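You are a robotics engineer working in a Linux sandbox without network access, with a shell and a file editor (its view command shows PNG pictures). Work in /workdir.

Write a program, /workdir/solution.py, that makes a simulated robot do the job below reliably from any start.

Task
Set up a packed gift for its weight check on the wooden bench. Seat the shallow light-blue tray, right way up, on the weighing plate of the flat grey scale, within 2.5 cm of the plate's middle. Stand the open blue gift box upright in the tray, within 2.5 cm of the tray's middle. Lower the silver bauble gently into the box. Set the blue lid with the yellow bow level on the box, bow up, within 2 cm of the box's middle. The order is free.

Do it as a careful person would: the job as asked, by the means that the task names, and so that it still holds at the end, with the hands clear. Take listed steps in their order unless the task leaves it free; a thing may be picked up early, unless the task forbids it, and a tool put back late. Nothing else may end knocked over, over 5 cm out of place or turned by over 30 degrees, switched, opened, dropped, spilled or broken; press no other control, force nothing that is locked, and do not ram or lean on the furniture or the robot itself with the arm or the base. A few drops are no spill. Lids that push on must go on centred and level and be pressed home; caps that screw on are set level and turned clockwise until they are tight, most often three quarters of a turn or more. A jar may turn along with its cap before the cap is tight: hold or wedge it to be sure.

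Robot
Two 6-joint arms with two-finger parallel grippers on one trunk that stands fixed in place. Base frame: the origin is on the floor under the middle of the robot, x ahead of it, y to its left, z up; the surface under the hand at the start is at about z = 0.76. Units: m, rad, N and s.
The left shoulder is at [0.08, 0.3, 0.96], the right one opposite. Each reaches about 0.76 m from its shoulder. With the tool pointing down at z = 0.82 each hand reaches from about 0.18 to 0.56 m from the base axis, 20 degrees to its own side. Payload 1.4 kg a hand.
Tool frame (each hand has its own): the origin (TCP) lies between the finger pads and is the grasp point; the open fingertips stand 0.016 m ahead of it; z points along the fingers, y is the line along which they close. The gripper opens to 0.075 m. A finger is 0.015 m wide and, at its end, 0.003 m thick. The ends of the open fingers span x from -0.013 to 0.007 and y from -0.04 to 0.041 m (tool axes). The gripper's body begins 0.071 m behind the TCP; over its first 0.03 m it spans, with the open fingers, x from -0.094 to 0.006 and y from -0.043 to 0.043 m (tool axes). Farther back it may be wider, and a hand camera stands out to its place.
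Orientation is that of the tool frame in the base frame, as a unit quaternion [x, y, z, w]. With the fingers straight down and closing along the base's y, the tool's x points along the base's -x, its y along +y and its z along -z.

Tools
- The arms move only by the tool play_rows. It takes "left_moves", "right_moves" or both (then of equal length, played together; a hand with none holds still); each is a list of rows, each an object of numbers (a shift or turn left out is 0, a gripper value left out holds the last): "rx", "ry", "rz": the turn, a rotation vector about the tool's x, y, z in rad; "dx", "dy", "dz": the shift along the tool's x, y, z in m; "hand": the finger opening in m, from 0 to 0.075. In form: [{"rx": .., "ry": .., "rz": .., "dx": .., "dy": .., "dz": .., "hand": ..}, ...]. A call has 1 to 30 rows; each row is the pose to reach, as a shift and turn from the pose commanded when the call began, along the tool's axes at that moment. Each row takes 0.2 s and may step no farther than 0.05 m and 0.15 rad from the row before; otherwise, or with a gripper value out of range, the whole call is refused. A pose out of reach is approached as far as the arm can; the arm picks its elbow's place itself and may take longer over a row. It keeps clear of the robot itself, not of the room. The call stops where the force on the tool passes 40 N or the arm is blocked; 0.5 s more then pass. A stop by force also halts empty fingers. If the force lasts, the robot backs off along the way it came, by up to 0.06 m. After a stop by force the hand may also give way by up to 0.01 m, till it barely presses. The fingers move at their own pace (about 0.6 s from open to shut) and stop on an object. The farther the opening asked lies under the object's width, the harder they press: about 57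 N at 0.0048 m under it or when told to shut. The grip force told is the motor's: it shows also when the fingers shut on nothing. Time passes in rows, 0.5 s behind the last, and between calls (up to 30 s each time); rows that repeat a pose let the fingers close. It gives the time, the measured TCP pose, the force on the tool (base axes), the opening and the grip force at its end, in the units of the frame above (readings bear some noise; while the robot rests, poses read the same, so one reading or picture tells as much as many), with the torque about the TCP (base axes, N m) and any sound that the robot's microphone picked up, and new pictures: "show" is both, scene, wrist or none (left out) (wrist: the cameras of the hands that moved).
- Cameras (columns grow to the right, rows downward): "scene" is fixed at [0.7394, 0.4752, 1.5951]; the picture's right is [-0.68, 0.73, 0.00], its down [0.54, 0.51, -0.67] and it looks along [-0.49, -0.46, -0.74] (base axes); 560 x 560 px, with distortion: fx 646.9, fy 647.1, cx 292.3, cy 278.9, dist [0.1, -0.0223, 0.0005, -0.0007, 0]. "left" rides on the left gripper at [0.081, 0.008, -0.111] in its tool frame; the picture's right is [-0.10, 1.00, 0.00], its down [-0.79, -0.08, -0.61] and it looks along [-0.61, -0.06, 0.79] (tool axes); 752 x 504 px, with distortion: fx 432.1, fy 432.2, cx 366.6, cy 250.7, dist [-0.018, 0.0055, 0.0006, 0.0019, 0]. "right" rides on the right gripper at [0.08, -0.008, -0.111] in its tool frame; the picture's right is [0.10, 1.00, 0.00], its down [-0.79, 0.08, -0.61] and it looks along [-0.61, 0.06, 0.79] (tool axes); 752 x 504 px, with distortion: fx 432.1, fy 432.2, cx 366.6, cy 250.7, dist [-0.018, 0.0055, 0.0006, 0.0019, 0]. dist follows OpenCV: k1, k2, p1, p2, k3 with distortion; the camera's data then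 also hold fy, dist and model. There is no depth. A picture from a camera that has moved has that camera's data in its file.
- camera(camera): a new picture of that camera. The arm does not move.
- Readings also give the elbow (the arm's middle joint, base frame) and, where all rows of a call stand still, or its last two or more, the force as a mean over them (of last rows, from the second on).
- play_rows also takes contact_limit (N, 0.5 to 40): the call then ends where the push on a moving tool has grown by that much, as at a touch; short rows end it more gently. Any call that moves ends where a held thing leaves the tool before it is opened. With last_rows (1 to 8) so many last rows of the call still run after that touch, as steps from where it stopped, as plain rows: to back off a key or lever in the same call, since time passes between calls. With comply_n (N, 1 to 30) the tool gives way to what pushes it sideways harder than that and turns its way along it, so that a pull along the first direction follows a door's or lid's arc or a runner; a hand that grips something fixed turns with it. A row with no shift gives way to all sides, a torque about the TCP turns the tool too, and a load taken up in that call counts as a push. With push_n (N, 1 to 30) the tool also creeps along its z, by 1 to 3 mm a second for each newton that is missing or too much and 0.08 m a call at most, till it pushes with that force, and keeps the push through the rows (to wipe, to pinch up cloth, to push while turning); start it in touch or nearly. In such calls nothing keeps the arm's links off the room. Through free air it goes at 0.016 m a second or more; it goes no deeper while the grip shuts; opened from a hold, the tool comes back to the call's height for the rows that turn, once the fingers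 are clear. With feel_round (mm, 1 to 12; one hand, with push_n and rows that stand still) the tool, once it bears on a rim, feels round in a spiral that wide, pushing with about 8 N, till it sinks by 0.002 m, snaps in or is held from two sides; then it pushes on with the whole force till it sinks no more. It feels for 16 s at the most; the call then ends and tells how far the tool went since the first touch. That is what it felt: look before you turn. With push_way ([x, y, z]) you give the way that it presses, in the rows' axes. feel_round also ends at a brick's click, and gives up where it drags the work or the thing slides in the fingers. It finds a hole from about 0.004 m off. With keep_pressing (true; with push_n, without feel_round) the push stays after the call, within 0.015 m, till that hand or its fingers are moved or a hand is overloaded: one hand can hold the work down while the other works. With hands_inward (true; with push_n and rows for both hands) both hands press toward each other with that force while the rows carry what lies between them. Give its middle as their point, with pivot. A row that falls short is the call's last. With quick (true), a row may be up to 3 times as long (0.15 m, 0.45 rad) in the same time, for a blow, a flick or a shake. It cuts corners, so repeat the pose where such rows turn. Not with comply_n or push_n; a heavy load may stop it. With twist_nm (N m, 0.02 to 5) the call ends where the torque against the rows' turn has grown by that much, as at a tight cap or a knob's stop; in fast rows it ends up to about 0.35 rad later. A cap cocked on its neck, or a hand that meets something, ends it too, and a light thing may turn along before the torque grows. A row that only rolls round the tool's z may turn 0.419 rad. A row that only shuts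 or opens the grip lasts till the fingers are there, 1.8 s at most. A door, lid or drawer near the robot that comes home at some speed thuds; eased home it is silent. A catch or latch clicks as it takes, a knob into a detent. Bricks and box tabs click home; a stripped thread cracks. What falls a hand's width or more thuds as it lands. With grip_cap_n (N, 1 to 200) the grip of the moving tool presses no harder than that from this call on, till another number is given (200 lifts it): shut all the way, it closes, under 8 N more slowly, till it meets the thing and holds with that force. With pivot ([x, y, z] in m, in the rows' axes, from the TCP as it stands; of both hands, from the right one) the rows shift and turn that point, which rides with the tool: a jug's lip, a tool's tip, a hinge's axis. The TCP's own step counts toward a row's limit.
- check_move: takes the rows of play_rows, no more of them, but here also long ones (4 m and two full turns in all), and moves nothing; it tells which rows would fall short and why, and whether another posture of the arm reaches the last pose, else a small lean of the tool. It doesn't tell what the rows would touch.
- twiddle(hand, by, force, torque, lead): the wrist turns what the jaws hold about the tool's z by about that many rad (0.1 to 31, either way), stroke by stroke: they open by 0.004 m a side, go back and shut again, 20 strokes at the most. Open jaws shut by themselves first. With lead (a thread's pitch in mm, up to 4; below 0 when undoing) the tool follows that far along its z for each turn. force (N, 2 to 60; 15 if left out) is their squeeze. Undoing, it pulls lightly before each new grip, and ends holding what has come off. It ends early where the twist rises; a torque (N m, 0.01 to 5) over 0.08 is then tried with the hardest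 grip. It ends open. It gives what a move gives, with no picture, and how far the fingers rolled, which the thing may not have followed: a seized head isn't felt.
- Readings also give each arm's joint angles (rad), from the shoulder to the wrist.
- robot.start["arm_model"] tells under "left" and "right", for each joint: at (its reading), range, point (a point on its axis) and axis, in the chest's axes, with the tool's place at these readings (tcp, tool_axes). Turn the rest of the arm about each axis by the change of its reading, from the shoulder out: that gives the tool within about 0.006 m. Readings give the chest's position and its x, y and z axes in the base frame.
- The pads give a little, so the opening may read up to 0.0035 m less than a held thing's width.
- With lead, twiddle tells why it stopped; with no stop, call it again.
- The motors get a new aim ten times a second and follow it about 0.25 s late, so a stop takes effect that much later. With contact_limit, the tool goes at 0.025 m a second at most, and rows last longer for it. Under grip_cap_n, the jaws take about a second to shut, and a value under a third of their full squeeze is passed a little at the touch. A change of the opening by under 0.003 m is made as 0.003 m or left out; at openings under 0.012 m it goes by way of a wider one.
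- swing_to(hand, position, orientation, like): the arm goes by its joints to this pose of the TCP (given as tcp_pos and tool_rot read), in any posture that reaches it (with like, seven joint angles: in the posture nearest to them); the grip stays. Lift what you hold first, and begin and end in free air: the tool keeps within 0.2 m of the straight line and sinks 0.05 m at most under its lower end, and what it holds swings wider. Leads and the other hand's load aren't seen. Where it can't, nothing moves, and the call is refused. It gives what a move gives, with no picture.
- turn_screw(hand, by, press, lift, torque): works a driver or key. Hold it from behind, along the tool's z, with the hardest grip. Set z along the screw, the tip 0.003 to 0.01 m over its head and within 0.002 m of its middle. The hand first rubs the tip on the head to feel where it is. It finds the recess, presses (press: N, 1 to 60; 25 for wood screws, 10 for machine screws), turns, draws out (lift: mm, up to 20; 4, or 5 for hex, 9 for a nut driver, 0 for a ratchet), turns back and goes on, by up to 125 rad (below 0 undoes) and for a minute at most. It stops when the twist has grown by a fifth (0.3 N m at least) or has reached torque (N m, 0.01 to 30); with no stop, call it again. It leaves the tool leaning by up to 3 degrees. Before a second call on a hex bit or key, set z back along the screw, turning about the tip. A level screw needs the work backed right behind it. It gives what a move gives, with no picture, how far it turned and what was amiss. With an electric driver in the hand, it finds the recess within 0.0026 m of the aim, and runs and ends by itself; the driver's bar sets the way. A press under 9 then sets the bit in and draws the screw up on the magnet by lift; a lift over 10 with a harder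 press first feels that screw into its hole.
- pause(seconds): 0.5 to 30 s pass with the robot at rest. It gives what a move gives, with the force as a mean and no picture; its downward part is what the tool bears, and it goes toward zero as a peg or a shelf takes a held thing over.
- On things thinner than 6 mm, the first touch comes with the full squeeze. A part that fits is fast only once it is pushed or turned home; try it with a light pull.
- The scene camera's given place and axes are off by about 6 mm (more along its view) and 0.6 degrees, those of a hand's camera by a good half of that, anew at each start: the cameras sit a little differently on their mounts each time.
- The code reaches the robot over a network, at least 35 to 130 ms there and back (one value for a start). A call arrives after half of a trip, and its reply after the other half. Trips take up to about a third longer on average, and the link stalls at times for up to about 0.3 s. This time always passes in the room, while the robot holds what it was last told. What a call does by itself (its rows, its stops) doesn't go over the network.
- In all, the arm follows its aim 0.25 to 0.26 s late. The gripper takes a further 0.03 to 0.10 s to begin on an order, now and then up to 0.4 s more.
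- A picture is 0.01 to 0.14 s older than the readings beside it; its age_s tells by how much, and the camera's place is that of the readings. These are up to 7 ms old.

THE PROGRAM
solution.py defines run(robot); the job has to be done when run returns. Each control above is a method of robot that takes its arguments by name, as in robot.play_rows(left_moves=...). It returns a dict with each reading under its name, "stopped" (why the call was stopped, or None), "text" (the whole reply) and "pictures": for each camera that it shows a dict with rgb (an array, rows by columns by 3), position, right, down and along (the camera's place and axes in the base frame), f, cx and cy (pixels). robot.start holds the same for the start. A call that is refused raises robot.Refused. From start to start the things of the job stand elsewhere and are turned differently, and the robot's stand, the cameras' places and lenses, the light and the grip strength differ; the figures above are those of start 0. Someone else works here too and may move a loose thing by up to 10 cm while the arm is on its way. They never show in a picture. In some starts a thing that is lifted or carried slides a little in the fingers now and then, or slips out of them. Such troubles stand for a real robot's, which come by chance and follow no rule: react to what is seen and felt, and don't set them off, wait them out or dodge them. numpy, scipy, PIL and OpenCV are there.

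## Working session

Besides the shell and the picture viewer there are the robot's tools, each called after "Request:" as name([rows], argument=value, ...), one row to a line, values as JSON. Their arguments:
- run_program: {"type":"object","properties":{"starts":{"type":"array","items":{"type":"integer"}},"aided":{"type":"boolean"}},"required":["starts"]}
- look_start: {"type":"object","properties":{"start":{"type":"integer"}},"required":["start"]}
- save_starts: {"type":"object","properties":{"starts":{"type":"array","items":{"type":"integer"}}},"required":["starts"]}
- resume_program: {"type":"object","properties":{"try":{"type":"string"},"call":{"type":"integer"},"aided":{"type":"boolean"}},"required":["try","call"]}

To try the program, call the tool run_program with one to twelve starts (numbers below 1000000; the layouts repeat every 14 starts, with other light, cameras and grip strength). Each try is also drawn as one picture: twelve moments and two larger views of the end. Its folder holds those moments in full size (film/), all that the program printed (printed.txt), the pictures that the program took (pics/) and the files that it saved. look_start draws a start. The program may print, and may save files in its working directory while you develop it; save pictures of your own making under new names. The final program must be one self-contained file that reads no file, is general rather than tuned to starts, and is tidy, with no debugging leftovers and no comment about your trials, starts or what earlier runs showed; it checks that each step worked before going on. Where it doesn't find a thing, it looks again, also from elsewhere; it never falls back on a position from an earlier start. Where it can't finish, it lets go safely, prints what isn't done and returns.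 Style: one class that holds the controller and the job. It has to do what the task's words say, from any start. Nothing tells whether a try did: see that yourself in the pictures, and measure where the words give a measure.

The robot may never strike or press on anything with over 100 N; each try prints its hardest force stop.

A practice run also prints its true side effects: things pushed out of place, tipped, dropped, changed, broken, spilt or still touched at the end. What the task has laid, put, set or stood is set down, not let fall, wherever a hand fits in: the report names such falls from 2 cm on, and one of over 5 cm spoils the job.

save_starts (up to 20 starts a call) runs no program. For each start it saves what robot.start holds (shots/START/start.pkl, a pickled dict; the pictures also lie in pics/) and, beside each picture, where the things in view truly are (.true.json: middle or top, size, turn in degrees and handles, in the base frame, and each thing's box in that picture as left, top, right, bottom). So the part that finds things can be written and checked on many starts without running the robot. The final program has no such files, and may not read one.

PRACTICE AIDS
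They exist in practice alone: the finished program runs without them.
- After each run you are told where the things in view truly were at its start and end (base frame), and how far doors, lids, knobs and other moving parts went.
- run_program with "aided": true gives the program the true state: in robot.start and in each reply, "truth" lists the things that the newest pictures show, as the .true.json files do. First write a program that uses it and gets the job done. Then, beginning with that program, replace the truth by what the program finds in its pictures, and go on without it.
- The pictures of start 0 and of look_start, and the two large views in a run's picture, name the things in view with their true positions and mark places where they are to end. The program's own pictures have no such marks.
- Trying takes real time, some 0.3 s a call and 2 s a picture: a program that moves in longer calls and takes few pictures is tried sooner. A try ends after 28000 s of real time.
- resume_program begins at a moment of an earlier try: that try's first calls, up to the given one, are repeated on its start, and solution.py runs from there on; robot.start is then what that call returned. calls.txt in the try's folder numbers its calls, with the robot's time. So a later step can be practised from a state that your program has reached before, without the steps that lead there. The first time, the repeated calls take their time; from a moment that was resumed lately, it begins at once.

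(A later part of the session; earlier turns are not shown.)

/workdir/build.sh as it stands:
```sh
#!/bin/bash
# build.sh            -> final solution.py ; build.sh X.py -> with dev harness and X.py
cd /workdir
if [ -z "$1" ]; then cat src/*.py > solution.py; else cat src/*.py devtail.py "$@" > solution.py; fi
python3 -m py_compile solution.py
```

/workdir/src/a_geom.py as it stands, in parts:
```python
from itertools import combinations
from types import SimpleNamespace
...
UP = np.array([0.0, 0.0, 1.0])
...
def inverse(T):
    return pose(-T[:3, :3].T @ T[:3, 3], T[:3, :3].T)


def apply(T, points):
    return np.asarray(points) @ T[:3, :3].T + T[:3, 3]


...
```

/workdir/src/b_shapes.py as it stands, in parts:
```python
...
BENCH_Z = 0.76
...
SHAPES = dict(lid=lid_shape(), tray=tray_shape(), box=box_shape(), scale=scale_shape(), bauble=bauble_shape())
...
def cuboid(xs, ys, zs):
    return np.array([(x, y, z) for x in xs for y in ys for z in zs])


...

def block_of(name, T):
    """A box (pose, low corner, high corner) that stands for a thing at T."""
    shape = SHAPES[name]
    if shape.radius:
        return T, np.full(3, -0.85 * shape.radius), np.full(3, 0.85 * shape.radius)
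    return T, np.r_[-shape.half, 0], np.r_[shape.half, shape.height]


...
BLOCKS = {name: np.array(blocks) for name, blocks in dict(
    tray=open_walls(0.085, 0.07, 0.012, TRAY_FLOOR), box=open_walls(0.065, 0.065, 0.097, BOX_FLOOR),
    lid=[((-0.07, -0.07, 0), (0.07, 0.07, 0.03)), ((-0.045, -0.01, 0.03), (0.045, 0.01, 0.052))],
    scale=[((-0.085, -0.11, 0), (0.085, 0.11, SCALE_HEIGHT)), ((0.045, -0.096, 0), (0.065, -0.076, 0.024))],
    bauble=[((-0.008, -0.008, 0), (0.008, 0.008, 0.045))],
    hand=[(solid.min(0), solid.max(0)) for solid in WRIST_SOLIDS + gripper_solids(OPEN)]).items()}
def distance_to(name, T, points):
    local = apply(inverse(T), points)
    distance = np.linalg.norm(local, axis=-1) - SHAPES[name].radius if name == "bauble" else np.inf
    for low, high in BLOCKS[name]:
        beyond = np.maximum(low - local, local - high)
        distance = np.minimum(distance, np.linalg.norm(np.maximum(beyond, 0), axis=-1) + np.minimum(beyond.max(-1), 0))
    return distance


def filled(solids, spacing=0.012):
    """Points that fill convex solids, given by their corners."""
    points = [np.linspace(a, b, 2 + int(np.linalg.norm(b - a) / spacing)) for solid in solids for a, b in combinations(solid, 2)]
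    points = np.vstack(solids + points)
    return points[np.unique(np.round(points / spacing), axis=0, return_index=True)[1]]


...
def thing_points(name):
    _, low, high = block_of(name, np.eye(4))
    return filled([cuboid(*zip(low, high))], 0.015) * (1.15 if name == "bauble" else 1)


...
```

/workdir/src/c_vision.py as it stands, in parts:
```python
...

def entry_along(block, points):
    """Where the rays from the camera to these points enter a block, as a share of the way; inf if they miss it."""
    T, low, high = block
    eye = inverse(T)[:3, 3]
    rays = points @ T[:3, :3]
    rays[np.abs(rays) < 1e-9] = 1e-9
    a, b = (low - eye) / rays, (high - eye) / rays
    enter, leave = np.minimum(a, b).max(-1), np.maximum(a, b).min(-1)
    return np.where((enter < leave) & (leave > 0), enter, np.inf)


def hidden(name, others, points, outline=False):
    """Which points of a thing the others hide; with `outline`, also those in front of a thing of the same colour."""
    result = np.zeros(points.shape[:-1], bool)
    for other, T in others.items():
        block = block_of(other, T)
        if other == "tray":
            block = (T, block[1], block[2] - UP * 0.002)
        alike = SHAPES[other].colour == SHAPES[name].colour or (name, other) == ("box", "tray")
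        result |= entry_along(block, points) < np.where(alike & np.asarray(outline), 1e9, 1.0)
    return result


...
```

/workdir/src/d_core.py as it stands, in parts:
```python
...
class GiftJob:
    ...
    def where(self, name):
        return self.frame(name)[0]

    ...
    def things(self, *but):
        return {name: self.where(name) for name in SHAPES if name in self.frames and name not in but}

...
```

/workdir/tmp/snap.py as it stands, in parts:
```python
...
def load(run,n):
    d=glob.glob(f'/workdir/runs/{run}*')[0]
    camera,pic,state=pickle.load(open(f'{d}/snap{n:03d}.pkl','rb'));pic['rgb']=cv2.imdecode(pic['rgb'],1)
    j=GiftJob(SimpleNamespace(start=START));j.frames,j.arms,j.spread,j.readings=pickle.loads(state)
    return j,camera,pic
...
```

```bash
cd /workdir; cat tmp/d.sh; echo; cat tmp/snap.py; echo; cat tmp/rej.py; echo; cat empty.py; tmp/d.sh 011 0 200 glide | cut -c1-220
```

```text
#!/bin/bash
# d.sh RUNPREFIX from to [grep -v pattern]
awk -v a=$2 -v b=$3 '{n=substr($1,2)+0; if(n>=a&&n<=b)print}' /workdir/runs/$1*/dev.txt | grep -vE "${4:-zzzz}" | cut -c1-${W:-190}

exec(open('/workdir/tmp/off.py').read())
def load(run,n):
    d=glob.glob(f'/workdir/runs/{run}*')[0]
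    camera,pic,state=pickle.load(open(f'{d}/snap{n:03d}.pkl','rb'));pic['rgb']=cv2.imdecode(pic['rgb'],1)
    j=GiftJob(SimpleNamespace(start=START));j.frames,j.arms,j.spread,j.readings=pickle.loads(state)
    return j,camera,pic
START=pickle.load(open('/workdir/shots/0/start.pkl','rb'))
def draw(j,camera,only=None,dots=True):
    v=j.views[camera];sc=2 if camera=='scene' else 1.5;im=cv2.resize(v.rgb[:,:,::-1],None,fx=sc,fy=sc,interpolation=cv2.INTER_CUBIC);txt=''
    cov=cv2.resize(v.covered,im.shape[1::-1])>0.5
    im[cov]=im[cov]*[1,0.8,1]+[0,0,20]*(im[cov]<230)
    for n in j.things():
        f=v.seen.get(n) or j.best_fit(v,n)
        if f is None or (only and n not in only):continue
        txt+=(' %s:%d/%d/%.2f/%.2f/%.2f' if n in v.seen else ' (%s:%d/%d/%.2f/%.2f/%.2f)')%(n,f.count,f.against,f.share,f.match,f.hue)
        px=project(v,apply(f.pose,f.edges.places))[0]
        if dots:
          for t,h,g in zip(px,f.edges.hit,f.good):
            cv2.circle(im,tuple(((t+0.5)*sc*16-8).astype(int)),24,(0,255,0) if g else (0,0,255) if h else (255,0,255),-1,cv2.LINE_AA,4)
    if camera=='scene':
        c=project(v,apply(inverse(j.where('scene')),j.where(only[0] if only else 'scale')[:3,3]+UP*0.04))[0]*sc
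        x,y=int(np.clip(c[0]-282,0,im.shape[1]-564)),int(np.clip(c[1]-189,0,im.shape[0]-378));im=cv2.resize(im[y:y+378,x:x+564],None,fx=2,fy=2)
    else:im=np.ascontiguousarray(im[::-1,::-1])
    return im,txt
if __name__=='__main__':
    ims=[];only=[a for a in sys.argv[2:] if a in SHAPES]
    for n in [int(a) for a in sys.argv[2:] if a.isdigit()]:
        j,camera,pic=load(sys.argv[1],n);j.take(camera,pic);im,txt=draw(j,camera,only,'-n' not in sys.argv);print(n,camera,txt)
        cv2.putText(im,str(n),(5,30),0,1,(0,0,255),2);ims.append(im)
    cols=1 if len(ims)==1 else 2 if len(ims)<=4 else 3
    mosaic(ims,'/workdir/tmp/a.png',cols,{1:1100,2:750,3:600}[cols])

# rej.py RUN from to thing...: replays snapshots, prints fits of those things
__name__='x';exec(open('/workdir/tmp/snap.py').read())
run=sys.argv[1];a,b=int(sys.argv[2]),int(sys.argv[3]);names=sys.argv[4:]
for f in sorted(glob.glob(f'/workdir/runs/{run}*/snap???.pkl')):
    n=int(f[-7:-4])
    if a<=n<=b:
        j,camera,pic=load(run,n);j.take(camera,pic);v=j.views[camera];txt=''
        for m in names:
            f=v.seen.get(m) or j.best_fit(v,m)
            if f is not None:txt+=(' %s:%d/%d/%.2f/%.2f/%.2f' if m in v.seen else ' (%s:%d/%d/%.2f/%.2f/%.2f)')%(m,f.count,f.against,f.share,f.match,f.hue)+('/s%.0f'%f.surprise if m in v.seen else '')
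        print(n,camera[0],txt)

ROUNDS=7
#0 look scene pic 2 
#0 look right pic 2 
#0 look left pic 2 
#0 seek scale True [537.8 -18.1 760. ] ['scene']
#0 seek box True [ 400.9 -257.4  760. ] ['scene', 'right']
#0 seek tray True [388.6 267.1 760. ] ['left']
#0 seek lid True [282.6 -23.4 760. ] ['scene']
#0 seek bauble True [572.6 139.8 790. ] ['scene']
#0 SURVEY
#4 look scene pic 3  lid:71/2/0.96/0.83/s0 (tray:52/0/0.69/0.28) box:101/0/0.97/0.98/s0 scale:96/0/1.00/0.92/s1 bauble:45/0/1.00/0.97/s0
#5 look left pic 4  lid:97/0/0.96/0.95/s1 tray:128/0/1.00/0.67/s1 box:44/0/0.97/0.95/s0 scale:33/0/0.97/0.85/s1 bauble:44/1/0.88/0.92/s1
#6 look right pic 5  lid:145/0/0.96/0.86/s1 tray:40/0/1.00/0.77/s0 box:101/0/1.00/0.99/s1 scale:63/0/1.00/0.94/s0
#6    truth tray [0.391, 0.268, 0.766] [0.76, 0.772] -90.0 0 est [390.9 267.9 760. ] yaw 90.2 lean 0.0
#6    truth box [0.4, -0.258, 0.808] [0.76, 0.857] 16.0 0 est [ 401.8 -258.4  759.9] yaw 16.6 lean 0.0
#6    truth bauble [0.571, 0.139, 0.797] [0.76, 0.835] -27.0 0 est [572.1 139.1 789.9] yaw 0.2 lean 0.0
#6    truth lid [0.282, -0.024, 0.786] [0.76, 0.812] 79.0 0 est [282.7 -24.7 760. ] yaw 78.8 lean 0.0
#6    truth scale [0.54, -0.02, 0.769] [0.76, 0.778] -90.0 0 est [540.6 -20.  760.2] yaw -89.9 lean 0.1
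#6 placed set()
#6 PLAN tray left tilt 21 hd 0>0 at [-9. 84.] c0.39
#9 look left pic 6  tray:127/0/1.00/0.52/s2 scale:36/0/1.00/0.94/s2 bauble:56/1/0.93/0.84/s1
#9    truth tray [0.391, 0.268, 0.766] [0.76, 0.772] -90.0 0 est [390.  267.8 760. ] yaw 90.3 lean 0.0
#10 settle 1 calls miss 1.1
#11 look scene pic 7  lid:71/2/0.96/0.84/s0 box:101/0/0.97/0.98/s0 scale:96/0/1.00/0.92/s1 bauble:45/0/1.00/0.97/s0
#12 look left pic 8  (tray:21/90/0.18/0.22) scale:20/0/1.00/0.81/s2 bauble:38/1/0.90/0.36/s1
#12 seek_near tray False
#12    truth tray [0.413, 0.324, 0.766] [0.76, 0.772] -90.0 0 est [389.9 267.9 760. ] yaw 90.3 lean 0.0
#12 SAY Trying again: the tray is not where it was.
#13 SURVEY
#17 look scene pic 9  lid:71/2/0.96/0.83/s0 box:101/0/0.97/0.98/s0 scale:96/0/1.00/0.92/s1 bauble:45/0/1.00/0.97/s1
#18 look left pic 10  lid:105/1/0.96/0.93/s0 box:56/0/0.97/0.96/s0 scale:28/0/1.00/0.93/s1 bauble:43/2/0.86/0.81/s0
#19 look right pic 11  lid:148/3/0.94/0.84/s2 box:101/0/1.00/0.99/s1 scale:49/0/1.00/0.97/s0
#19 seek_near tray True
#19    truth tray [0.413, 0.324, 0.766] [0.76, 0.772] -90.0 0 est [392.8 276.9 777.6] yaw 84.8 lean 6.9
#19    truth box [0.4, -0.258, 0.808] [0.76, 0.857] 16.0 0 est [ 402.6 -258.7  759.8] yaw 16.7 lean 0.1
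#19    truth bauble [0.571, 0.139, 0.797] [0.76, 0.835] -27.0 0 est [572.3 139.2 789.8] yaw 0.2 lean 0.0
#19    truth lid [0.282, -0.024, 0.786] [0.76, 0.812] 79.0 0 est [283.1 -25.1 760. ] yaw 78.9 lean 0.0
#19    truth scale [0.54, -0.02, 0.769] [0.76, 0.778] -90.0 0 est [541.1 -19.9 760.4] yaw -89.8 lean 0.0
#19 placed set()
#19 PLAN tray left tilt 25 hd -5>0 at [-9. 83.] c0.41
#22 look left pic 12  tray:142/0/1.00/0.39/s87 scale:43/0/1.00/0.96/s3 bauble:53/0/0.88/0.88/s4
#22    truth tray [0.413, 0.324, 0.766] [0.76, 0.772] -90.0 0 est [410.5 323.6 760.8] yaw 91.0 lean 0.1
#23 settle 1 calls miss 1.8
#24 look scene pic 13  lid:71/2/0.96/0.83/s0 (tray:18/0/0.43/0.06) box:101/0/0.97/0.98/s0 scale:96/0/1.00/0.91/s1 bauble:45/0/1.00/0.97/s0
#25 look left pic 14  tray:123/0/1.00/0.49/s2 bauble:34/0/0.94/0.66/s0
#25    truth tray [0.413, 0.324, 0.766] [0.76, 0.772] -90.0 0 est [410.1 323.6 760.7] yaw 91.1 lean 0.2
#28 settle 3 calls miss 0.5
#29 look scene pic 15  lid:71/2/0.96/0.82/s0 (tray:17/0/0.41/0.06) box:101/0/0.97/0.98/s0 scale:96/0/1.00/0.92/s1 bauble:45/0/1.00/0.97/s1
#30 look left pic 16  tray:135/0/0.99/0.44/s1 bauble:30/0/1.00/0.43/s1
#30    truth tray [0.413, 0.324, 0.766] [0.76, 0.772] -90.0 0 est [410.2 323.6 760.6] yaw 91.2 lean 0.2
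#31 fingers left 0.0 {'grip_cap_n': 25} -> 0.001 53.8 
#33 look scene pic 17  lid:71/2/0.96/0.84/s0 (tray:19/0/0.44/0.24) box:101/0/0.97/0.98/s0 scale:96/0/1.00/0.92/s1 bauble:44/0/0.98/0.97/s1
#34 look left pic 18  tray:101/0/0.96/0.51/s0 bauble:32/0/0.94/0.61/s0
#34    truth tray [0.41, 0.323, 0.782] [0.774, 0.789] -90.0 1 est [407.7 322.7 776.1] yaw 90.7 lean 0.8
#34    in hand [0.6 0.2 0.7 0.  0.3 0.4]
#39 look scene pic 19  lid:25/0/1.00/0.83/s1 tray:39/0/0.95/0.54/s1 box:78/0/0.94/0.91/s0 scale:41/0/1.00/0.53/s8 bauble:33/2/0.73/0.97/s1
#40 look left pic 20  tray:105/0/0.99/0.51/s2 bauble:104/3/0.87/0.79/s1
#40    truth tray [0.551, -0.016, 0.803] [0.795, 0.812] -90.0 1 est [551.5 -16.3 797.8] yaw 90.1 lean 1.0
#40    truth scale [0.54, -0.02, 0.769] [0.76, 0.778] -90.0 0 est [540.1 -20.2 760.4] yaw -89.7 lean 0.1
#40    in hand [ 0.4 -0.2  0.2 -0.1  0.5  0.3]
#40    rel tray [-3.7 -6.6 19.4] yaw -0.1 lean 1.1 doubt 1.2
#41 settle 1 calls miss 1.5
#42 look scene pic 21  lid:25/0/1.00/0.83/s1 tray:37/0/0.97/0.62/s3 box:77/0/0.94/0.91/s0 scale:40/0/0.98/0.67/s7 bauble:34/1/0.76/0.97/s1
#43 look left pic 22  tray:105/0/0.99/0.50/s3 bauble:107/2/0.89/0.80/s5
#43    truth tray [0.55, -0.017, 0.804] [0.796, 0.812] -90.0 1 est [550.2 -18.4 798.5] yaw 90.0 lean 0.6
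#43    truth scale [0.54, -0.02, 0.769] [0.76, 0.778] -90.0 0 est [539.9 -20.3 760.4] yaw -89.7 lean 0.1
#43    in hand [ 0.3 -0.1  0.3 -0.1  0.5  0.2]
#43    rel tray [-1.8 -7.6 20.1] yaw -0.2 lean 0.7 doubt 1.1
#46 settle 3 calls miss 1.7
#47 look scene pic 23  (lid:19/0/0.95/0.83) tray:34/0/0.92/0.61/s0 box:86/0/0.96/0.93/s0 scale:34/0/1.00/0.93/s6 bauble:32/2/0.71/0.96/s1
#48 look left pic 24  tray:99/0/0.94/0.50/s0 scale:25/0/1.00/0.40/s1 bauble:97/3/0.81/0.82/s2
#48    truth tray [0.552, -0.019, 0.797] [0.79, 0.803] -90.0 0 est [551.7 -20.  790.7] yaw 90.2 lean 0.2
#48    truth scale [0.54, -0.02, 0.769] [0.76, 0.778] -90.0 0 est [539.8 -20.4 760.4] yaw -89.7 lean 0.1
#48    in hand [ 0.4 -0.2  0.2 -0.1  0.5  0.3]
#48    rel tray [-0.3 -6.1 12.3] yaw -0.1 lean 0.1 doubt 1.0
#50 fingers left 0.014 {} -> 0.014 0.1 
#52 look left pic 25  tray:121/0/0.99/0.51/s0 scale:67/0/0.86/0.40/s5 bauble:102/3/0.85/0.82/s1
#53 look scene pic 26  lid:26/0/1.00/0.83/s0 tray:38/0/1.00/0.78/s5 box:74/0/0.91/0.91/s0 scale:41/0/1.00/0.93/s2 bauble:36/1/0.80/0.96/s1
#53    truth tray [0.554, -0.02, 0.784] [0.778, 0.79] -90.0 0 est [554.5 -20.9 778.2] yaw 90.5 lean 1.4
#53    rel tray [ 0.7 -3.7 -0.2] yaw 0.3 lean 1.4 doubt 0.9
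#53 SURVEY
#56 look scene pic 27  lid:71/2/0.96/0.83/s0 tray:74/0/1.00/0.80/s2 box:100/0/0.97/0.98/s0 scale:77/0/1.00/0.60/s2 bauble:44/0/0.98/0.97/s0
#57 look left pic 28  lid:108/0/0.97/0.96/s1 (tray:16/0/0.94/0.55) box:59/0/0.97/0.96/s0 scale:29/0/1.00/0.40/s5 bauble:42/1/0.84/0.72/s1
#58 look right pic 29  lid:148/4/0.94/0.83/s63 tray:33/0/1.00/0.59/s17 box:95/0/0.98/0.99/s36 scale:50/0/1.00/0.85/s67
#58    truth tray [0.554, -0.02, 0.784] [0.778, 0.79] -90.0 0 est [554.  -21.3 777.9] yaw 90.3 lean 0.1
#58    truth box [0.4, -0.258, 0.808] [0.76, 0.857] 16.0 0 est [ 399.  -259.3  758.3] yaw 16.7 lean 0.2
#58    truth bauble [0.571, 0.139, 0.797] [0.76, 0.835] -27.0 0 est [571.2 138.9 789.7] yaw 0.2 lean 0.0
#58    truth lid [0.282, -0.024, 0.786] [0.76, 0.812] 79.0 0 est [278.9 -26.3 759.1] yaw 79.0 lean 0.1
#58    truth scale [0.54, -0.02, 0.769] [0.76, 0.778] -90.0 0 est [537.  -20.2 757.5] yaw -89.8 lean 0.6
#58 placed {'tray'}
#58 PLAN box right tilt 25 hd 17>0 at [ -9. -63.] c0.50
#61 look right pic 30  tray:87/0/0.99/0.52/s1 box:97/0/0.93/0.98/s5 scale:82/0/0.98/0.73/s14 bauble:30/1/0.73/0.81/s5
#61    truth box [0.4, -0.258, 0.808] [0.76, 0.857] 16.0 0 est [ 398.4 -258.7  758.7] yaw 16.5 lean 0.2
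#62 settle 1 calls miss 1.6
#63 look scene pic 31  lid:71/2/0.96/0.83/s6 tray:79/0/1.00/0.81/s2 box:95/0/0.96/0.99/s11 scale:76/0/0.99/0.50/s7 bauble:44/0/0.98/0.96/s1
#64 look right pic 32  tray:68/0/1.00/0.44/s2 box:80/0/0.90/0.98/s4 scale:60/0/1.00/0.54/s11 bauble:27/1/0.71/0.81/s2
#64    truth box [0.4, -0.258, 0.808] [0.76, 0.857] 16.0 0 est [ 400.3 -258.2  758.3] yaw 16.5 lean 0.3
#65 settle 1 calls miss 0.4
#66 look scene pic 33  lid:71/2/0.96/0.83/s2 tray:79/0/1.00/0.83/s2 box:90/0/0.96/0.97/s2 scale:73/0/0.95/0.45/s3 bauble:44/0/0.98/0.96/s1
#67 look right pic 34  (tray:32/0/1.00/0.09) box:78/0/0.86/0.97/s5 (bauble:16/0/0.76/0.71)
#67    truth box [0.4, -0.258, 0.808] [0.76, 0.857] 16.0 0 est [ 400.7 -258.1  758.4] yaw 16.6 lean 0.3
#68 fingers right 0.0 {'grip_cap_n': 25} -> 0.0024 28.4 
#70 look scene pic 35  lid:71/2/0.96/0.84/s1 tray:79/0/1.00/0.83/s2 box:82/0/0.91/0.98/s0 scale:74/0/0.96/0.47/s2 bauble:44/0/0.98/0.96/s0
#71 look right pic 36  (tray:16/0/1.00/0.40) box:57/0/0.84/0.97/s2 bauble:22/0/0.79/0.73/s2
#71    truth box [0.396, -0.257, 0.825] [0.774, 0.875] 16.0 1 est [ 395.8 -257.3  774.4] yaw 16.6 lean 1.3
#71    in hand [-0.8 -0.1 -2.7 -0.1  0.  -0. ]
#77 look scene pic 37  lid:24/0/0.75/0.57/s2 tray:45/0/1.00/0.84/s1 box:88/0/0.98/0.94/s3 scale:53/0/0.96/0.77/s2 bauble:40/0/0.89/0.96/s1
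#78 look left pic 38  (lid:18/0/1.00/0.80) tray:78/0/1.00/0.96/s9 box:102/2/0.99/0.97/s3 scale:101/0/0.89/0.85/s3 bauble:66/2/0.87/0.81/s5
#78    truth tray [0.554, -0.02, 0.784] [0.778, 0.79] -90.0 0 est [554.2 -18.5 777.8] yaw 90.2 lean 0.1
#78    truth box [0.549, -0.017, 0.866] [0.81, 0.922] 0.0 7 est [554.7 -15.2 818.1] yaw 0.4 lean 6.6
#78    in hand [-0.5 -0.2 -3.1 -0.2 -0.2 -0.2]
#78    rel box [ 3.3 -0.7 38.4] yaw 0.2 lean 6.4 doubt 0.6
#80 settle 2 calls miss 1.0
#81 look scene pic 39  lid:22/0/0.76/0.60/s2 tray:45/0/1.00/0.95/s1 box:88/0/0.99/0.95/s3 scale:61/0/0.98/0.68/s1 bauble:40/1/0.89/0.93/s1
#82 look left pic 40  (lid:18/0/1.00/0.80) tray:78/0/0.99/0.97/s3 box:101/0/1.00/0.98/s5 scale:99/0/0.87/0.85/s2 bauble:68/1/0.89/0.81/s2
#82    truth tray [0.554, -0.02, 0.784] [0.778, 0.79] -90.0 0 est [554.2 -18.3 777.8] yaw 90.2 lean 0.2
#82    truth box [0.554, -0.021, 0.863] [0.807, 0.92] 0.0 8 est [560.8 -18.8 815.4] yaw 0.2 lean 7.4
#82    in hand [-0.7  1.  -2.9 -0.3 -0.3 -0.1]
#82    rel box [-0.5 -6.7 35.6] yaw 0.0 lean 7.3 doubt 0.5
#85 settle 3 calls miss 1.2
#86 look scene pic 41  lid:22/0/0.76/0.61/s1 tray:35/0/0.78/0.91/s1 box:78/0/0.96/0.94/s1 scale:60/0/0.92/0.64/s1 bauble:41/0/0.91/0.85/s1
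#87 look left pic 42  (lid:18/0/1.00/0.80) tray:74/0/0.99/0.95/s2 box:100/0/1.00/0.98/s5 scale:99/0/0.89/0.83/s2 bauble:67/1/0.88/0.75/s3
#87    truth tray [0.554, -0.02, 0.784] [0.778, 0.79] -90.0 0 est [554.2 -18.  777.9] yaw 90.2 lean 0.2
#87    truth box [0.555, -0.02, 0.841] [0.784, 0.897] 0.0 7 est [561.2 -18.  792.3] yaw -0.1 lean 7.0
#87    in hand [-0.4  1.3 -2.6 -0.3 -0.3 -0. ]
#87    rel box [-0.  -7.  12.4] yaw -0.2 lean 6.8 doubt 0.5
#91 look scene pic 43  lid:23/0/0.77/0.62/s1 tray:38/0/0.84/0.91/s1 box:77/0/0.97/0.94/s1 scale:63/0/0.95/0.76/s2 bauble:43/0/0.96/0.87/s1
#92 look left pic 44  (lid:18/0/1.00/0.80) tray:62/0/0.95/0.93/s6 box:99/0/0.99/0.98/s5 scale:100/0/0.91/0.55/s4 bauble:67/1/0.88/0.77/s5
#92    truth tray [0.551, -0.02, 0.784] [0.778, 0.79] -90.0 0 est [551.  -17.  778.2] yaw 90.4 lean 0.7
#92    truth box [0.551, -0.017, 0.829] [0.78, 0.879] 0.0 1 est [552.  -15.1 780.2] yaw 0.0 lean 0.5
#92    in hand [ 0.1  0.2 -1.6 -0.3 -0.2 -0. ]
#92    rel box [ 1.9 -1.   0. ] yaw -0.4 lean 0.2 doubt 0.8
#92 FIT_IN box True
#94 fingers right 0.022 {} -> 0.0217 0.0 
#96 look left pic 45  (lid:18/0/1.00/0.80) tray:65/0/0.97/0.93/s3 box:99/0/1.00/0.98/s1 scale:103/0/0.94/0.46/s5 bauble:66/1/0.86/0.76/s5
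#97 look scene pic 46  lid:23/0/0.77/0.64/s1 tray:43/0/0.96/0.91/s1 box:83/0/0.97/0.95/s6 scale:62/0/0.94/0.88/s2 bauble:42/0/0.93/0.85/s1
#98 look right pic 47  tray:41/0/1.00/0.85/s1 box:64/1/0.93/0.97/s1
#98    truth box [0.552, -0.016, 0.828] [0.78, 0.877] 0.0 0 est [552.3 -13.2 779.6] yaw 0.5 lean 0.3
#98    rel box [ 3.4 -1.  -0.7] yaw 0.0 lean 0.8 doubt 0.6
#98 SURVEY
#104 look scene pic 48  lid:71/2/0.96/0.85/s0 tray:38/0/0.84/0.91/s1 box:84/0/0.92/0.94/s5 scale:65/0/0.98/0.84/s1 bauble:44/0/0.98/0.86/s1
#105 look left pic 49  lid:116/0/0.97/0.96/s2 (tray:16/0/0.89/0.91) (box:15/0/1.00/0.70) scale:28/0/1.00/0.40/s1 bauble:44/1/0.88/0.63/s2
#106 look right pic 50  lid:149/4/0.94/0.83/s1 tray:20/0/0.83/0.91/s4 box:27/0/1.00/0.91/s1 scale:34/0/1.00/0.60/s3
#106    truth tray [0.551, -0.02, 0.784] [0.778, 0.79] -90.0 0 est [551.3 -16.6 778. ] yaw 90.4 lean 0.4
#106    truth box [0.552, -0.016, 0.828] [0.78, 0.877] 0.0 0 est [552.6 -13.  780. ] yaw 0.5 lean 0.2
#106    truth bauble [0.571, 0.139, 0.797] [0.76, 0.835] -27.0 0 est [571.5 142.4 789.5] yaw 0.2 lean 0.0
#106    truth lid [0.282, -0.024, 0.786] [0.76, 0.812] 79.0 0 est [281.9 -22.5 758.5] yaw 78.9 lean 0.1
#106    truth scale [0.54, -0.02, 0.769] [0.76, 0.778] -90.0 0 est [540.2 -16.8 759.1] yaw -89.4 lean 0.2
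#106 placed {'tray', 'box'}
#106 PLAN bauble left tilt 33 hd -10>-10 at [-10.   2.] c0.64
#110 look left pic 51  tray:39/0/0.97/0.88/s1 box:141/0/1.00/0.98/s3 scale:34/0/1.00/0.62/s10 bauble:56/2/0.80/0.76/s1
#110    truth bauble [0.571, 0.139, 0.797] [0.76, 0.835] -27.0 0 est [571.6 142.4 789.5] yaw 0.2 lean 0.0
#112 settle 2 calls miss 1.7
#113 look scene pic 52  (lid:13/0/0.90/0.68) tray:24/0/0.77/0.85/s1 box:48/0/0.89/0.91/s2 scale:25/0/0.93/0.91/s1 bauble:32/0/0.94/0.87/s1
#114 look left pic 53  tray:43/0/0.93/0.88/s1 box:150/2/0.99/0.96/s1 scale:38/0/1.00/0.35/s10 bauble:67/3/0.79/0.75/s1
#114    truth bauble [0.571, 0.139, 0.797] [0.76, 0.835] -27.0 0 est [571.4 142.4 789.5] yaw 0.2 lean 0.0
#117 settle 3 calls miss 1.0
#118 look scene pic 54  (lid:16/0/0.89/0.67) tray:25/0/0.83/0.80/s1 box:52/0/0.96/0.91/s2 scale:26/0/1.00/0.91/s1 bauble:26/0/0.87/0.89/s1
#119 look left pic 55  tray:53/0/0.93/0.89/s1 box:128/0/1.00/0.92/s2 scale:46/0/1.00/0.58/s10 bauble:105/2/0.88/0.63/s1
#119    truth bauble [0.571, 0.139, 0.797] [0.76, 0.835] -27.0 0 est [571.3 142.4 789.5] yaw 0.2 lean 0.0
#120 fingers left 0.0 {'grip_cap_n': 15} -> 0.0136 15.6 
#122 look scene pic 56  (lid:18/0/0.93/0.56) tray:21/0/0.75/0.85/s1 box:51/0/0.96/0.91/s1 scale:26/0/0.96/0.91/s1 bauble:26/1/0.79/0.95/s1
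#123 look left pic 57  tray:50/0/0.94/0.90/s1 box:159/1/0.99/0.96/s2 scale:43/0/1.00/0.51/s7 bauble:102/2/0.89/0.66/s1
#123    truth bauble [0.568, 0.141, 0.812] [0.774, 0.85] -27.0 1 est [567.9 144.  804.8] yaw 0.2 lean 0.6
#123    in hand [ 1.4  0.3  0.7  0.1 -0.2 -0.2]
#128 look scene pic 58  lid:71/2/0.96/0.84/s0 tray:37/0/0.90/0.91/s1 box:74/0/0.94/0.92/s2 scale:65/0/0.98/0.85/s1 bauble:38/0/0.97/0.96/s2
#129 look left pic 59  bauble:110/0/0.96/0.97/s2
#129    truth box [0.552, -0.016, 0.828] [0.78, 0.877] 0.0 0 est [552.  -13.  779.9] yaw 0.5 lean 0.3
#129    truth bauble [0.551, -0.015, 0.928] [0.885, 0.971] -27.0 10 est [553.4 -12.6 922.4] yaw 0.5 lean 9.6
#129    in hand [ 1.3  0.4  0.6  0.1 -0.2 -0.2]
#129    rel bauble [  0.9   0.8 108.6] yaw 0.0 lean 9.8 doubt 1.5
#129 settle 0 calls miss 1.9
#130 look scene pic 60  lid:70/2/0.96/0.85/s0 tray:39/0/0.93/0.91/s1 box:74/0/0.94/0.92/s2 scale:65/0/0.98/0.87/s1 bauble:39/0/1.00/0.96/s1
#131 look left pic 61  bauble:111/0/0.97/0.97/s1
#131    truth box [0.552, -0.016, 0.828] [0.78, 0.877] 0.0 0 est [552.  -13.  779.9] yaw 0.6 lean 0.2
#131    truth bauble [0.551, -0.015, 0.928] [0.885, 0.971] -27.0 10 est [553.3 -12.5 922.4] yaw 0.5 lean 9.5
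#131    in hand [ 1.3  0.4  0.6  0.1 -0.2 -0.2]
#131    rel bauble [  0.8   0.8 108.5] yaw 0.0 lean 9.8 doubt 1.5
#132 settle 1 calls miss 1.7
#133 look scene pic 62  lid:65/2/0.96/0.82/s0 tray:36/0/0.88/0.91/s1 box:64/0/0.91/0.89/s2 scale:61/0/0.98/0.87/s1
#134 look left pic 63  box:96/10/0.91/0.97/s1
#134 seek_near bauble False
#134    truth box [0.552, -0.016, 0.828] [0.78, 0.877] 0.0 0 est [551.9 -13.2 779.9] yaw 0.6 lean 0.2
#134    truth bauble [0.55, -0.017, 0.833] [0.795, 0.871] -27.0 1 est [549.8 -13.8 825.7] yaw 0.0 lean 0.4
#134    in hand [ 1.2  0.5  0.6  0.  -0.2 -0.2]
#134    rel bauble [-2.3 -0.5 11.8] yaw -0.6 lean 0.2 doubt 1.7
#134 SAY Trying again: the bauble is not where it was.
#135 CRASH Traceback (most recent call last):
  File "solution.py", line 1395, in run
    self.bring(waiting[0])
    ~~~~~~~~~~^^^^^^^^^^^^
  File "solution.py", line 1344, in bring
    self.steer(name, hand, way, 1, cameras, 0.0014 if close_fit else 0.002)
    ~~~~~~~~~~^^^^^^^^^^^^^^^^^^^^^^^^^^^^^^^^^^^^^^^^^^^^^^^^^^^^^^^^^^^^^
  File "solution.py", line 1300, in steer
    self.confirm([name, BASES[name]], *cameras)
    ~~~~~~~~~~~~^^^^^^^^^^^^^^^^^^^^^^^^^^^^^^^
  File "solution.py", line 1457, in confirm
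    try:super().confirm(names,*c)
        ~~~~~~~~~~~~~~~^^^^^^^^^^
  File "solution.py", line 1228, in confirm
    raise Trouble(f"the {name} is not where it was")
<run_path>.Trouble: the bauble is not where it was

During handling of the above exception, another exception occurred:

Traceback (most recent call last):
  File "solution.py", line 1475, in run
    try:j.run()
        ~~~~~^^
  File "solution.py", line 1399, in run
    self.let_go(hand)
    ~~~~~~~~~~~^^^^^^
  File "solution.py", line 1370, in let_go
    self.travel(hand, shifted(goal, UP * 0.015))
    ~~~~~~~~~~~^^^^^^^^^^^^^^^^^^^^^^^^^^^^^^^^^
  File "solution.py", line 1166, in travel
    for stop in self.route(hand, goal, gap or 0.0):
                ~~~~~~~~~~^^^^^^^^^^^^^^^^^^^^^^^^
  File "solution.py", line 1163, in route
    raise Trouble(f"the {hand} hand has no clear way")
<run_path>.Trouble: the left hand has no clear way
```

View /workdir/start0/pics/000_scene.png

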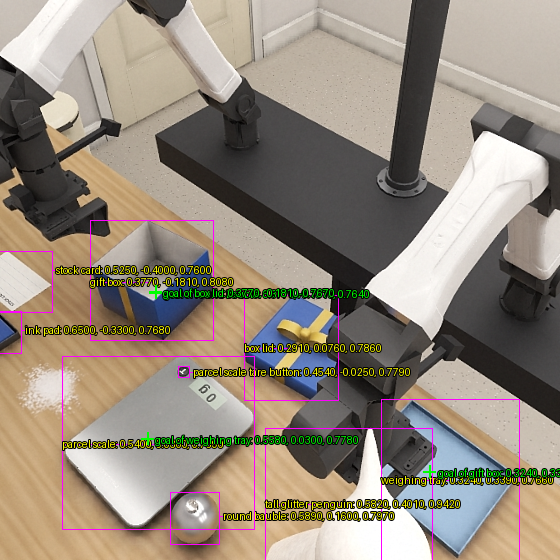

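```bash
cd /workdir; rm -rf tmp/src_bak2; cp -r src tmp/src_bak2; cat tmp/off.py; python3 - <<'EOF'
import re
def sub(path, old, new, count=1):
    s=open(path).read()
    assert s.count(old)>=1, (path, old)
    open(path,'w').write(s.replace(old,new,count))

sub('src/a_geom.py','from itertools import','from copy import deepcopy\nfrom itertools import')

# vision: the bauble may be seen through the box's open top
sub('src/c_vision.py','''        block = block_of(other, T)
        if other == "tray":
            block = (T, block[1], block[2] - UP * 0.002)
        alike = SHAPES[other].colour == SHAPES[name].colour or (name, other) == ("box", "tray")
        result |= entry_along(block, points) < np.where(alike & np.asarray(outline), 1e9, 1.0)
''','''        low, high = bounds_of(other)
        blocks = BLOCKS[other] if (name, other) == ("bauble", "box") else [(low, high - UP * 0.002 * (other == "tray"))]
        alike = SHAPES[other].colour == SHAPES[name].colour or (name, other) == ("box", "tray")
        for low, high in blocks:
            result |= entry_along(T, low, high, points) < np.where(alike & np.asarray(outline), 1e9, 1.0)
''')
sub('src/c_vision.py','''def entry_along(block, points):
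    """Where the rays from the camera to these points enter a block, as a share of the way; inf if they miss it."""
    T, low, high = block
''','''def entry_along(T, low, high, points):
    """Where the rays from the camera to these points enter a block at T, as a share of the way; inf if they miss it."""
''')
sub('src/b_shapes.py','''def block_of(name, T):
    """A box (pose, low corner, high corner) that stands for a thing at T."""
    shape = SHAPES[name]
    if shape.radius:
        return T, np.full(3, -0.85 * shape.radius), np.full(3, 0.85 * shape.radius)
    return T, np.r_[-shape.half, 0], np.r_[shape.half, shape.height]
''','''def bounds_of(name):
    """The low and high corners of one block that stands for a thing."""
    shape = SHAPES[name]
    if shape.radius:
        return np.full(3, -0.85 * shape.radius), np.full(3, 0.85 * shape.radius)
    return np.r_[-shape.half, 0], np.r_[shape.half, shape.height]
''')
sub('src/b_shapes.py','''    _, low, high = block_of(name, np.eye(4))
    return filled([cuboid(*zip(low, high))], 0.015) * (1.15 if name == "bauble" else 1)
''','''    points = filled([cuboid(*zip(*bounds_of(name)))], 0.015)
    if name == "bauble":
        return np.vstack([points / np.maximum(np.linalg.norm(points, axis=1, keepdims=True), 0.01), -UP]) * SHAPES[name].radius
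    return points


def depth_among(things, points):
    """How far the points have to rise to be over the bench and over every thing they stand above or in."""
    depth = BENCH_Z - points[:, 2].min()
    for name, T in things.items():
        local, radius = apply(inverse(T), points), SHAPES[name].radius
        over = (np.abs(local[:, :2]) < SHAPES[name].half + 0.005).all(1)
        depth = np.max((BLOCKS[name][:, 1, 2].max() - local[:, 2])[over], initial=depth)
    return depth
''')
sub('src/b_shapes.py','''        local, radius = apply(inverse(T), points), SHAPES[name].radius
''','''        local = apply(inverse(T), points)
''')
EOF
grep -n "block_of" src/*.py tmp/*.py | head; ./build.sh empty.py; python3 tmp/rej.py 011 128 134 bauble box; python3 tmp/rej.py 007 150 170 bauble box
```

```text
import time,sys,pickle,json,numpy as np,cv2,glob
sys.path.insert(0,'/workdir/tmp')
from mos import mosaic
np.set_printoptions(precision=2,suppress=True,linewidth=200)
exec(compile(''.join(open(f).read() for f in sorted(glob.glob('/workdir/src/*.py'))),'all','exec'))
NAMES={'weighing tray':'tray','gift box':'box','box lid':'lid','parcel scale':'scale','round bauble':'bauble'}
def truth_poses(truth):
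    out={}
    for t in truth:
        if t['name'] in NAMES and 'centre' in t:
            n=NAMES[t['name']];c=t['centre']
            out[n]=flat_pose(c[0],c[1],t['foot_top_z'][0]+(0.03 if n=='bauble' else 0),np.radians(t['yaw']))
    return out
def start_truth(i):
    return truth_poses(sum((json.load(open(f'/workdir/shots/{j}/pics/000_{c}.true.json'))['things'] for c in('scene','left','right') for j in range(i%14,60,14)),[]))
def start_job(i):
    s=pickle.load(open(f'/workdir/shots/{i}/start.pkl','rb'));j=GiftJob(SimpleNamespace(start=s))
    for c in ('scene','left','right'):j.take(c,s['pictures'][c])
    for n in ('scale','box','tray','lid','bauble'):j.seek(n)
    return j
def wire(im,view,pts,sc,col):
    if pts[:,2].min()>0.01:
        cv2.polylines(im,[cv2.convexHull(((project(view,pts)[0]+0.5)*sc).astype(np.int32))],True,col,1,cv2.LINE_AA)
128 s  bauble:38/0/0.97/0.27/0.96/s2 box:74/0/0.94/0.18/0.92/s2
129 l  bauble:110/0/0.96/0.37/0.97/s2
130 s  bauble:39/0/1.00/0.27/0.96/s1 box:74/0/0.94/0.18/0.92/s2
131 l  bauble:111/0/0.97/0.41/0.97/s1
133 s  bauble:28/0/0.93/0.31/0.96/s0 box:64/0/0.91/0.13/0.89/s2
134 l  bauble:39/0/0.91/0.01/0.84/s0 box:96/10/0.91/0.44/0.97/s1
150 r  (bauble:9/0/1.00/0.00/0.65) box:94/0/1.00/0.38/0.95/s8
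151 l  box:96/5/0.79/0.29/0.96/s35
152 s  bauble:39/0/0.97/0.18/0.85/s2 box:61/0/0.90/0.08/0.73/s2
155 r  box:88/0/1.00/0.36/0.95/s9
156 l  (box:82/2/0.66/0.28/0.96)
157 s  bauble:38/0/0.97/0.13/0.82/s2 box:59/0/0.91/0.08/0.63/s3
160 r  box:106/0/1.00/0.54/0.97/s12
161 l  (box:36/5/0.35/0.18/0.09)
162 s  bauble:39/0/0.89/0.09/0.97/s1 box:61/0/0.76/0.12/0.87/s3
168 l  box:37/0/0.71/0.54/0.97/s3
169 s  bauble:34/0/0.79/0.08/0.97/s3 box:62/0/0.75/0.15/0.90/s3
```

```bash
cd /workdir; python3 tmp/snap.py 011 133 134 bauble box; cp tmp/a.png tmp/a1.png;  python3 tmp/snap.py 007 162 169 bauble box; python3 -c "
import cv2,numpy as np
a=cv2.imread('tmp/a1.png');b=cv2.imread('tmp/a.png');cv2.imwrite('tmp/a.png',np.vstack([a,b]))"
```

```text
133 scene  box:64/0/0.91/0.13/0.89 bauble:28/0/0.93/0.31/0.96
134 left  box:96/10/0.91/0.44/0.97 bauble:39/0/0.91/0.01/0.84
162 scene  box:61/0/0.76/0.12/0.87 bauble:39/0/0.89/0.09/0.97
169 scene  box:62/0/0.75/0.15/0.90 bauble:34/0/0.79/0.08/0.97
```

View /workdir/tmp/a.png

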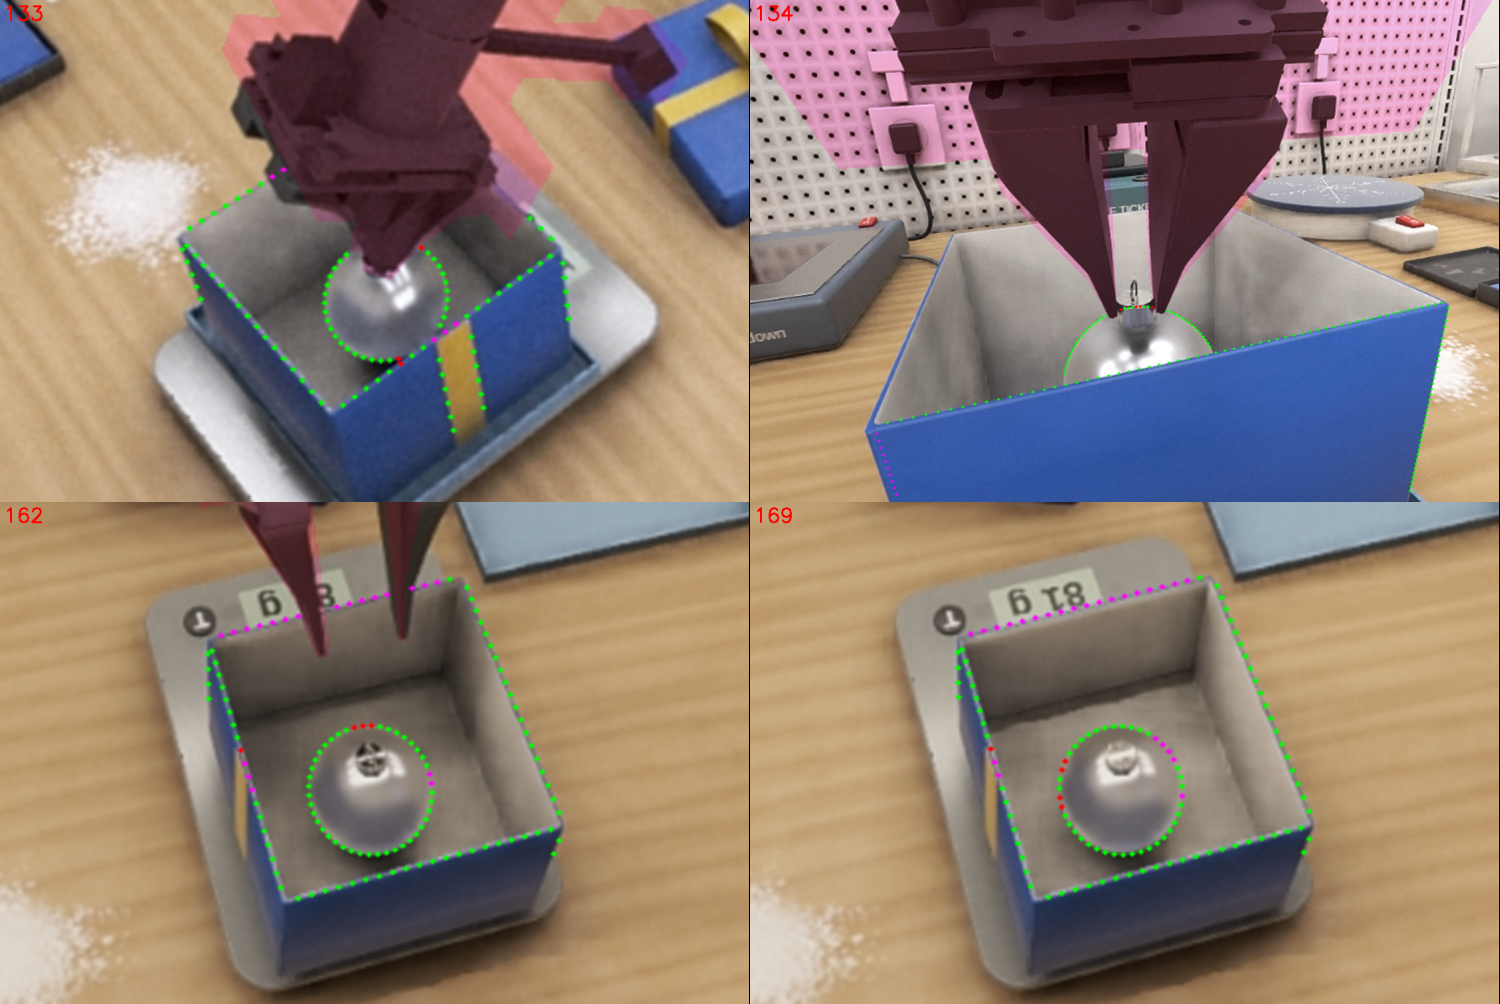

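```bash
cd /workdir; ls runs; python3 - <<'EOF'
import pickle,glob
for f in sorted(glob.glob('runs/*/log.pkl')):
    try:L=pickle.load(open(f,'rb'))
    except Exception as e: print(f,e);continue
    for i,e in enumerate(L):
        try:
            if e[2].get('stopped'):print(f,i,e[0],e[2]['stopped'])
        except Exception as ex: pass
L=pickle.load(open(glob.glob('runs/011*/log.pkl')[0],'rb'))
print(L[30][2]['text'][:1500]); print([k for k in L[30][2]])
EOF
grep -h "stop" runs/*/printed.txt | head
```

```text
002_start7
005_start10
005_start5
006_start7
007_start7
008_start12
008_start7
009_start12
010_start2
010_start7
011_start2
time_s: 60.9
left_tcp_pos: [0.4038, 0.4107, 0.7853]
left_tool_rot: [0.009, 0.98, 0.004, 0.199]
left_force: [-1.7, -0.6, 0.0]
left_mean force: [-0.97, -0.86, -0.07]
left_wrist_torque: [0.01, -0.03, -0.01]
left_finger_gap: 0.001
left_grip_force: 53.8
left_joint angles: [-0.33, 0.426, 0.0, 2.159, 0.173, 1.447, -0.325]
left_elbow: [0.182, 0.342, 1.2]
right_tcp_pos: [0.2726, -0.2725, 0.9773]
right_tool_rot: [-0.178, 0.983, 0.006, 0.05]
right_force: [-2.6, -0.6, -1.3]
right_mean force: [-2.19, -0.06, -1.34]
right_wrist_torque: [-0.03, -0.06, -0.03]
right_finger_gap: 0.0749
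right_grip_force: 0.1
right_joint angles: [0.157, -0.148, 0.0, 1.96, 1.229, 1.555, -0.201]
right_elbow: [0.0411, -0.303, 1.2212]
left joints allow a turn about the tool's z of: [1.745, -2.443]
chest position: [0.0, -0.0001, 0.96]
chest axes: [[1.0, 0.0, 0.0], [0.0, 1.0, 0.0], [0.0, 0.0, 1.0]]
['stopped', 'text', 'time_s', 'left_tcp_pos', 'left_tool_rot', 'left_force', 'left_mean force', 'left_wrist_torque', 'left_finger_gap', 'left_grip_force', 'left_joint angles', 'left_elbow', 'right_tcp_pos', 'right_tool_rot', 'right_force', 'right_mean force', 'right_wrist_torque', 'right_finger_gap', 'right_grip_force', 'right_joint angles', 'right_elbow', "left joints allow a turn about the tool's z of", 'chest position', 'chest axes', 'truth']
{'stopped': None, 'text': '', 'time_s': 5.4, 'left_tcp_pos': [0.3027, 0.2509, 0.9791], 'left_tool_rot': [0.003, 1.0, -0.005, -0.005], 'left_force': [4.4, 1.1, 0.6], 'left_wrist_torque': [-0.02, -0.04, -0.05], 'left_finger_gap': 0.075, 'left_grip_force': 0.0, 'left_joint angles': [0.164, 0.08, 0.0, 1.749, 1.323, 1.56, 0.159], 'left_elbow': [0.1002, 0.2931, 1.2228], 'right_tcp_pos': [0.3993, -0.3012, 0.9749], 'right_tool_rot': [0.0, 1.0, -0.002, -0.001], 'right_force': [1.0, -0.7, -0.8], 'right_wrist_torque': [-0.03, -0.02, 0.04], 'right_finger_gap': 0.075, 'right_grip_force': 0.0, 'right_joint angles': [0.0, 0.44, 0.0, 1.307, 1.396, 1.576, 0.0], 'right_elbow': [0.192, -0.2998, 1.199], "left joints allow a turn about the tool's z of": [2.269, -1.92], 'chest position': [0.0002, -0.0001, 0.96], 'chest axes': [[1.0, 0.0, 0.0], [0.0, 1.0, 0.0], [0.0, 0.0, 1.0]], 'truth': [{'name': 'weighing tray', 'centre': [0.363, 0.233, 0.766], 'size': [0.17, 0.14, 0.012], 'yaw': -90.0, 'tilt': 0, 'foot_top_z': [0.76, 0.772]}, {'name': 'parcel scale pan', 'top':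 [0.608, 0.03, 0.778], 'size': [0.146, 0.14], 'yaw': -90.0}, {'name': 'gift box', 'centre': [0.537, -0.223, 0.808], 'size': [0.131, 0.131, 0.097], 'yaw': -7.0, 'tilt': 0, 'foot_top_z': [0.76, 0.857]}, {'name': 'weighing tray floor', 'top': [0.363, 0.233, 0.762], 'size': [0.164, 0.134], 'yaw': -90.0}, {'name': 'round bauble', 'centre': [0.696, 0.167, 0.797], 'size': [0.06, 0.06, 0.075], 'yaw': 9.0, 'tilt': 0, 'foot_top_z': [0.76, 0.835]}, {'name': 'gift box', 'top': [0.537, -0.223, 0.764], 'size': [0.124, 0.124], 'yaw': -7.0}, {'name': 'box lid', 'centre': [0.351, 0.03, 0.786], 'size': [0.139, 0.139, 0.052], 'yaw': -21.0, 'tilt': 0, 'foot_top_z': [0.76, 0.812]}, {'name': 'stock card', 'centre': [0.575, -0.4, 0.76], 'size': [0.127, 0.076, 0.001], 'yaw': -87.0, 'tilt': 0, 'foot_top_z': [0.76, 0.761]}, {'name': 'ink pad', 'centre': [0.7, -0.33, 0.768], 'size': [0.11, 0.144, 0.016], 'yaw': -90.0, 'tilt': 0, 'foot_top_z': [0.76, 0.776]}, {'name': 'parcel scale tare button', 'centre': [0.504, -0.025, 0.779], 'handles': [[0.504, -0.025, 0.781]], 'moves': 'slides', 'axis': [0.0, 0.0, -1.0], 'now': -0.0, 'shut_open': [0.0, 0.002]}, {'name': 'tall glitter penguin', 'centre': [0.632, 0.401, 0.942], 'size': [0.242, 0.149, 0.364], 'yaw': -98.0, 'tilt': 0, 'foot_top_z': [0.76, 1.124]}, {'name': 'parcel scale', 'centre': [0.59, 0.03, 0.769], 'size': [0.17, 0.22, 0.018], 'yaw': -90.0, 'tilt': 0, 'foot_top_z': [0.76, 0.778]}, {'name': 'top right bench drawer', 'centre': [0.52, 0.17, 0.629], 'handles': [[0.258, 0.17, 0.662]], 'moves': 'slides', 'axis': [-1.0, 0.0, 0.0], 'now': 0.0, 'shut_open': [0.0, 0.42]}], 'pictures': ''}
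```

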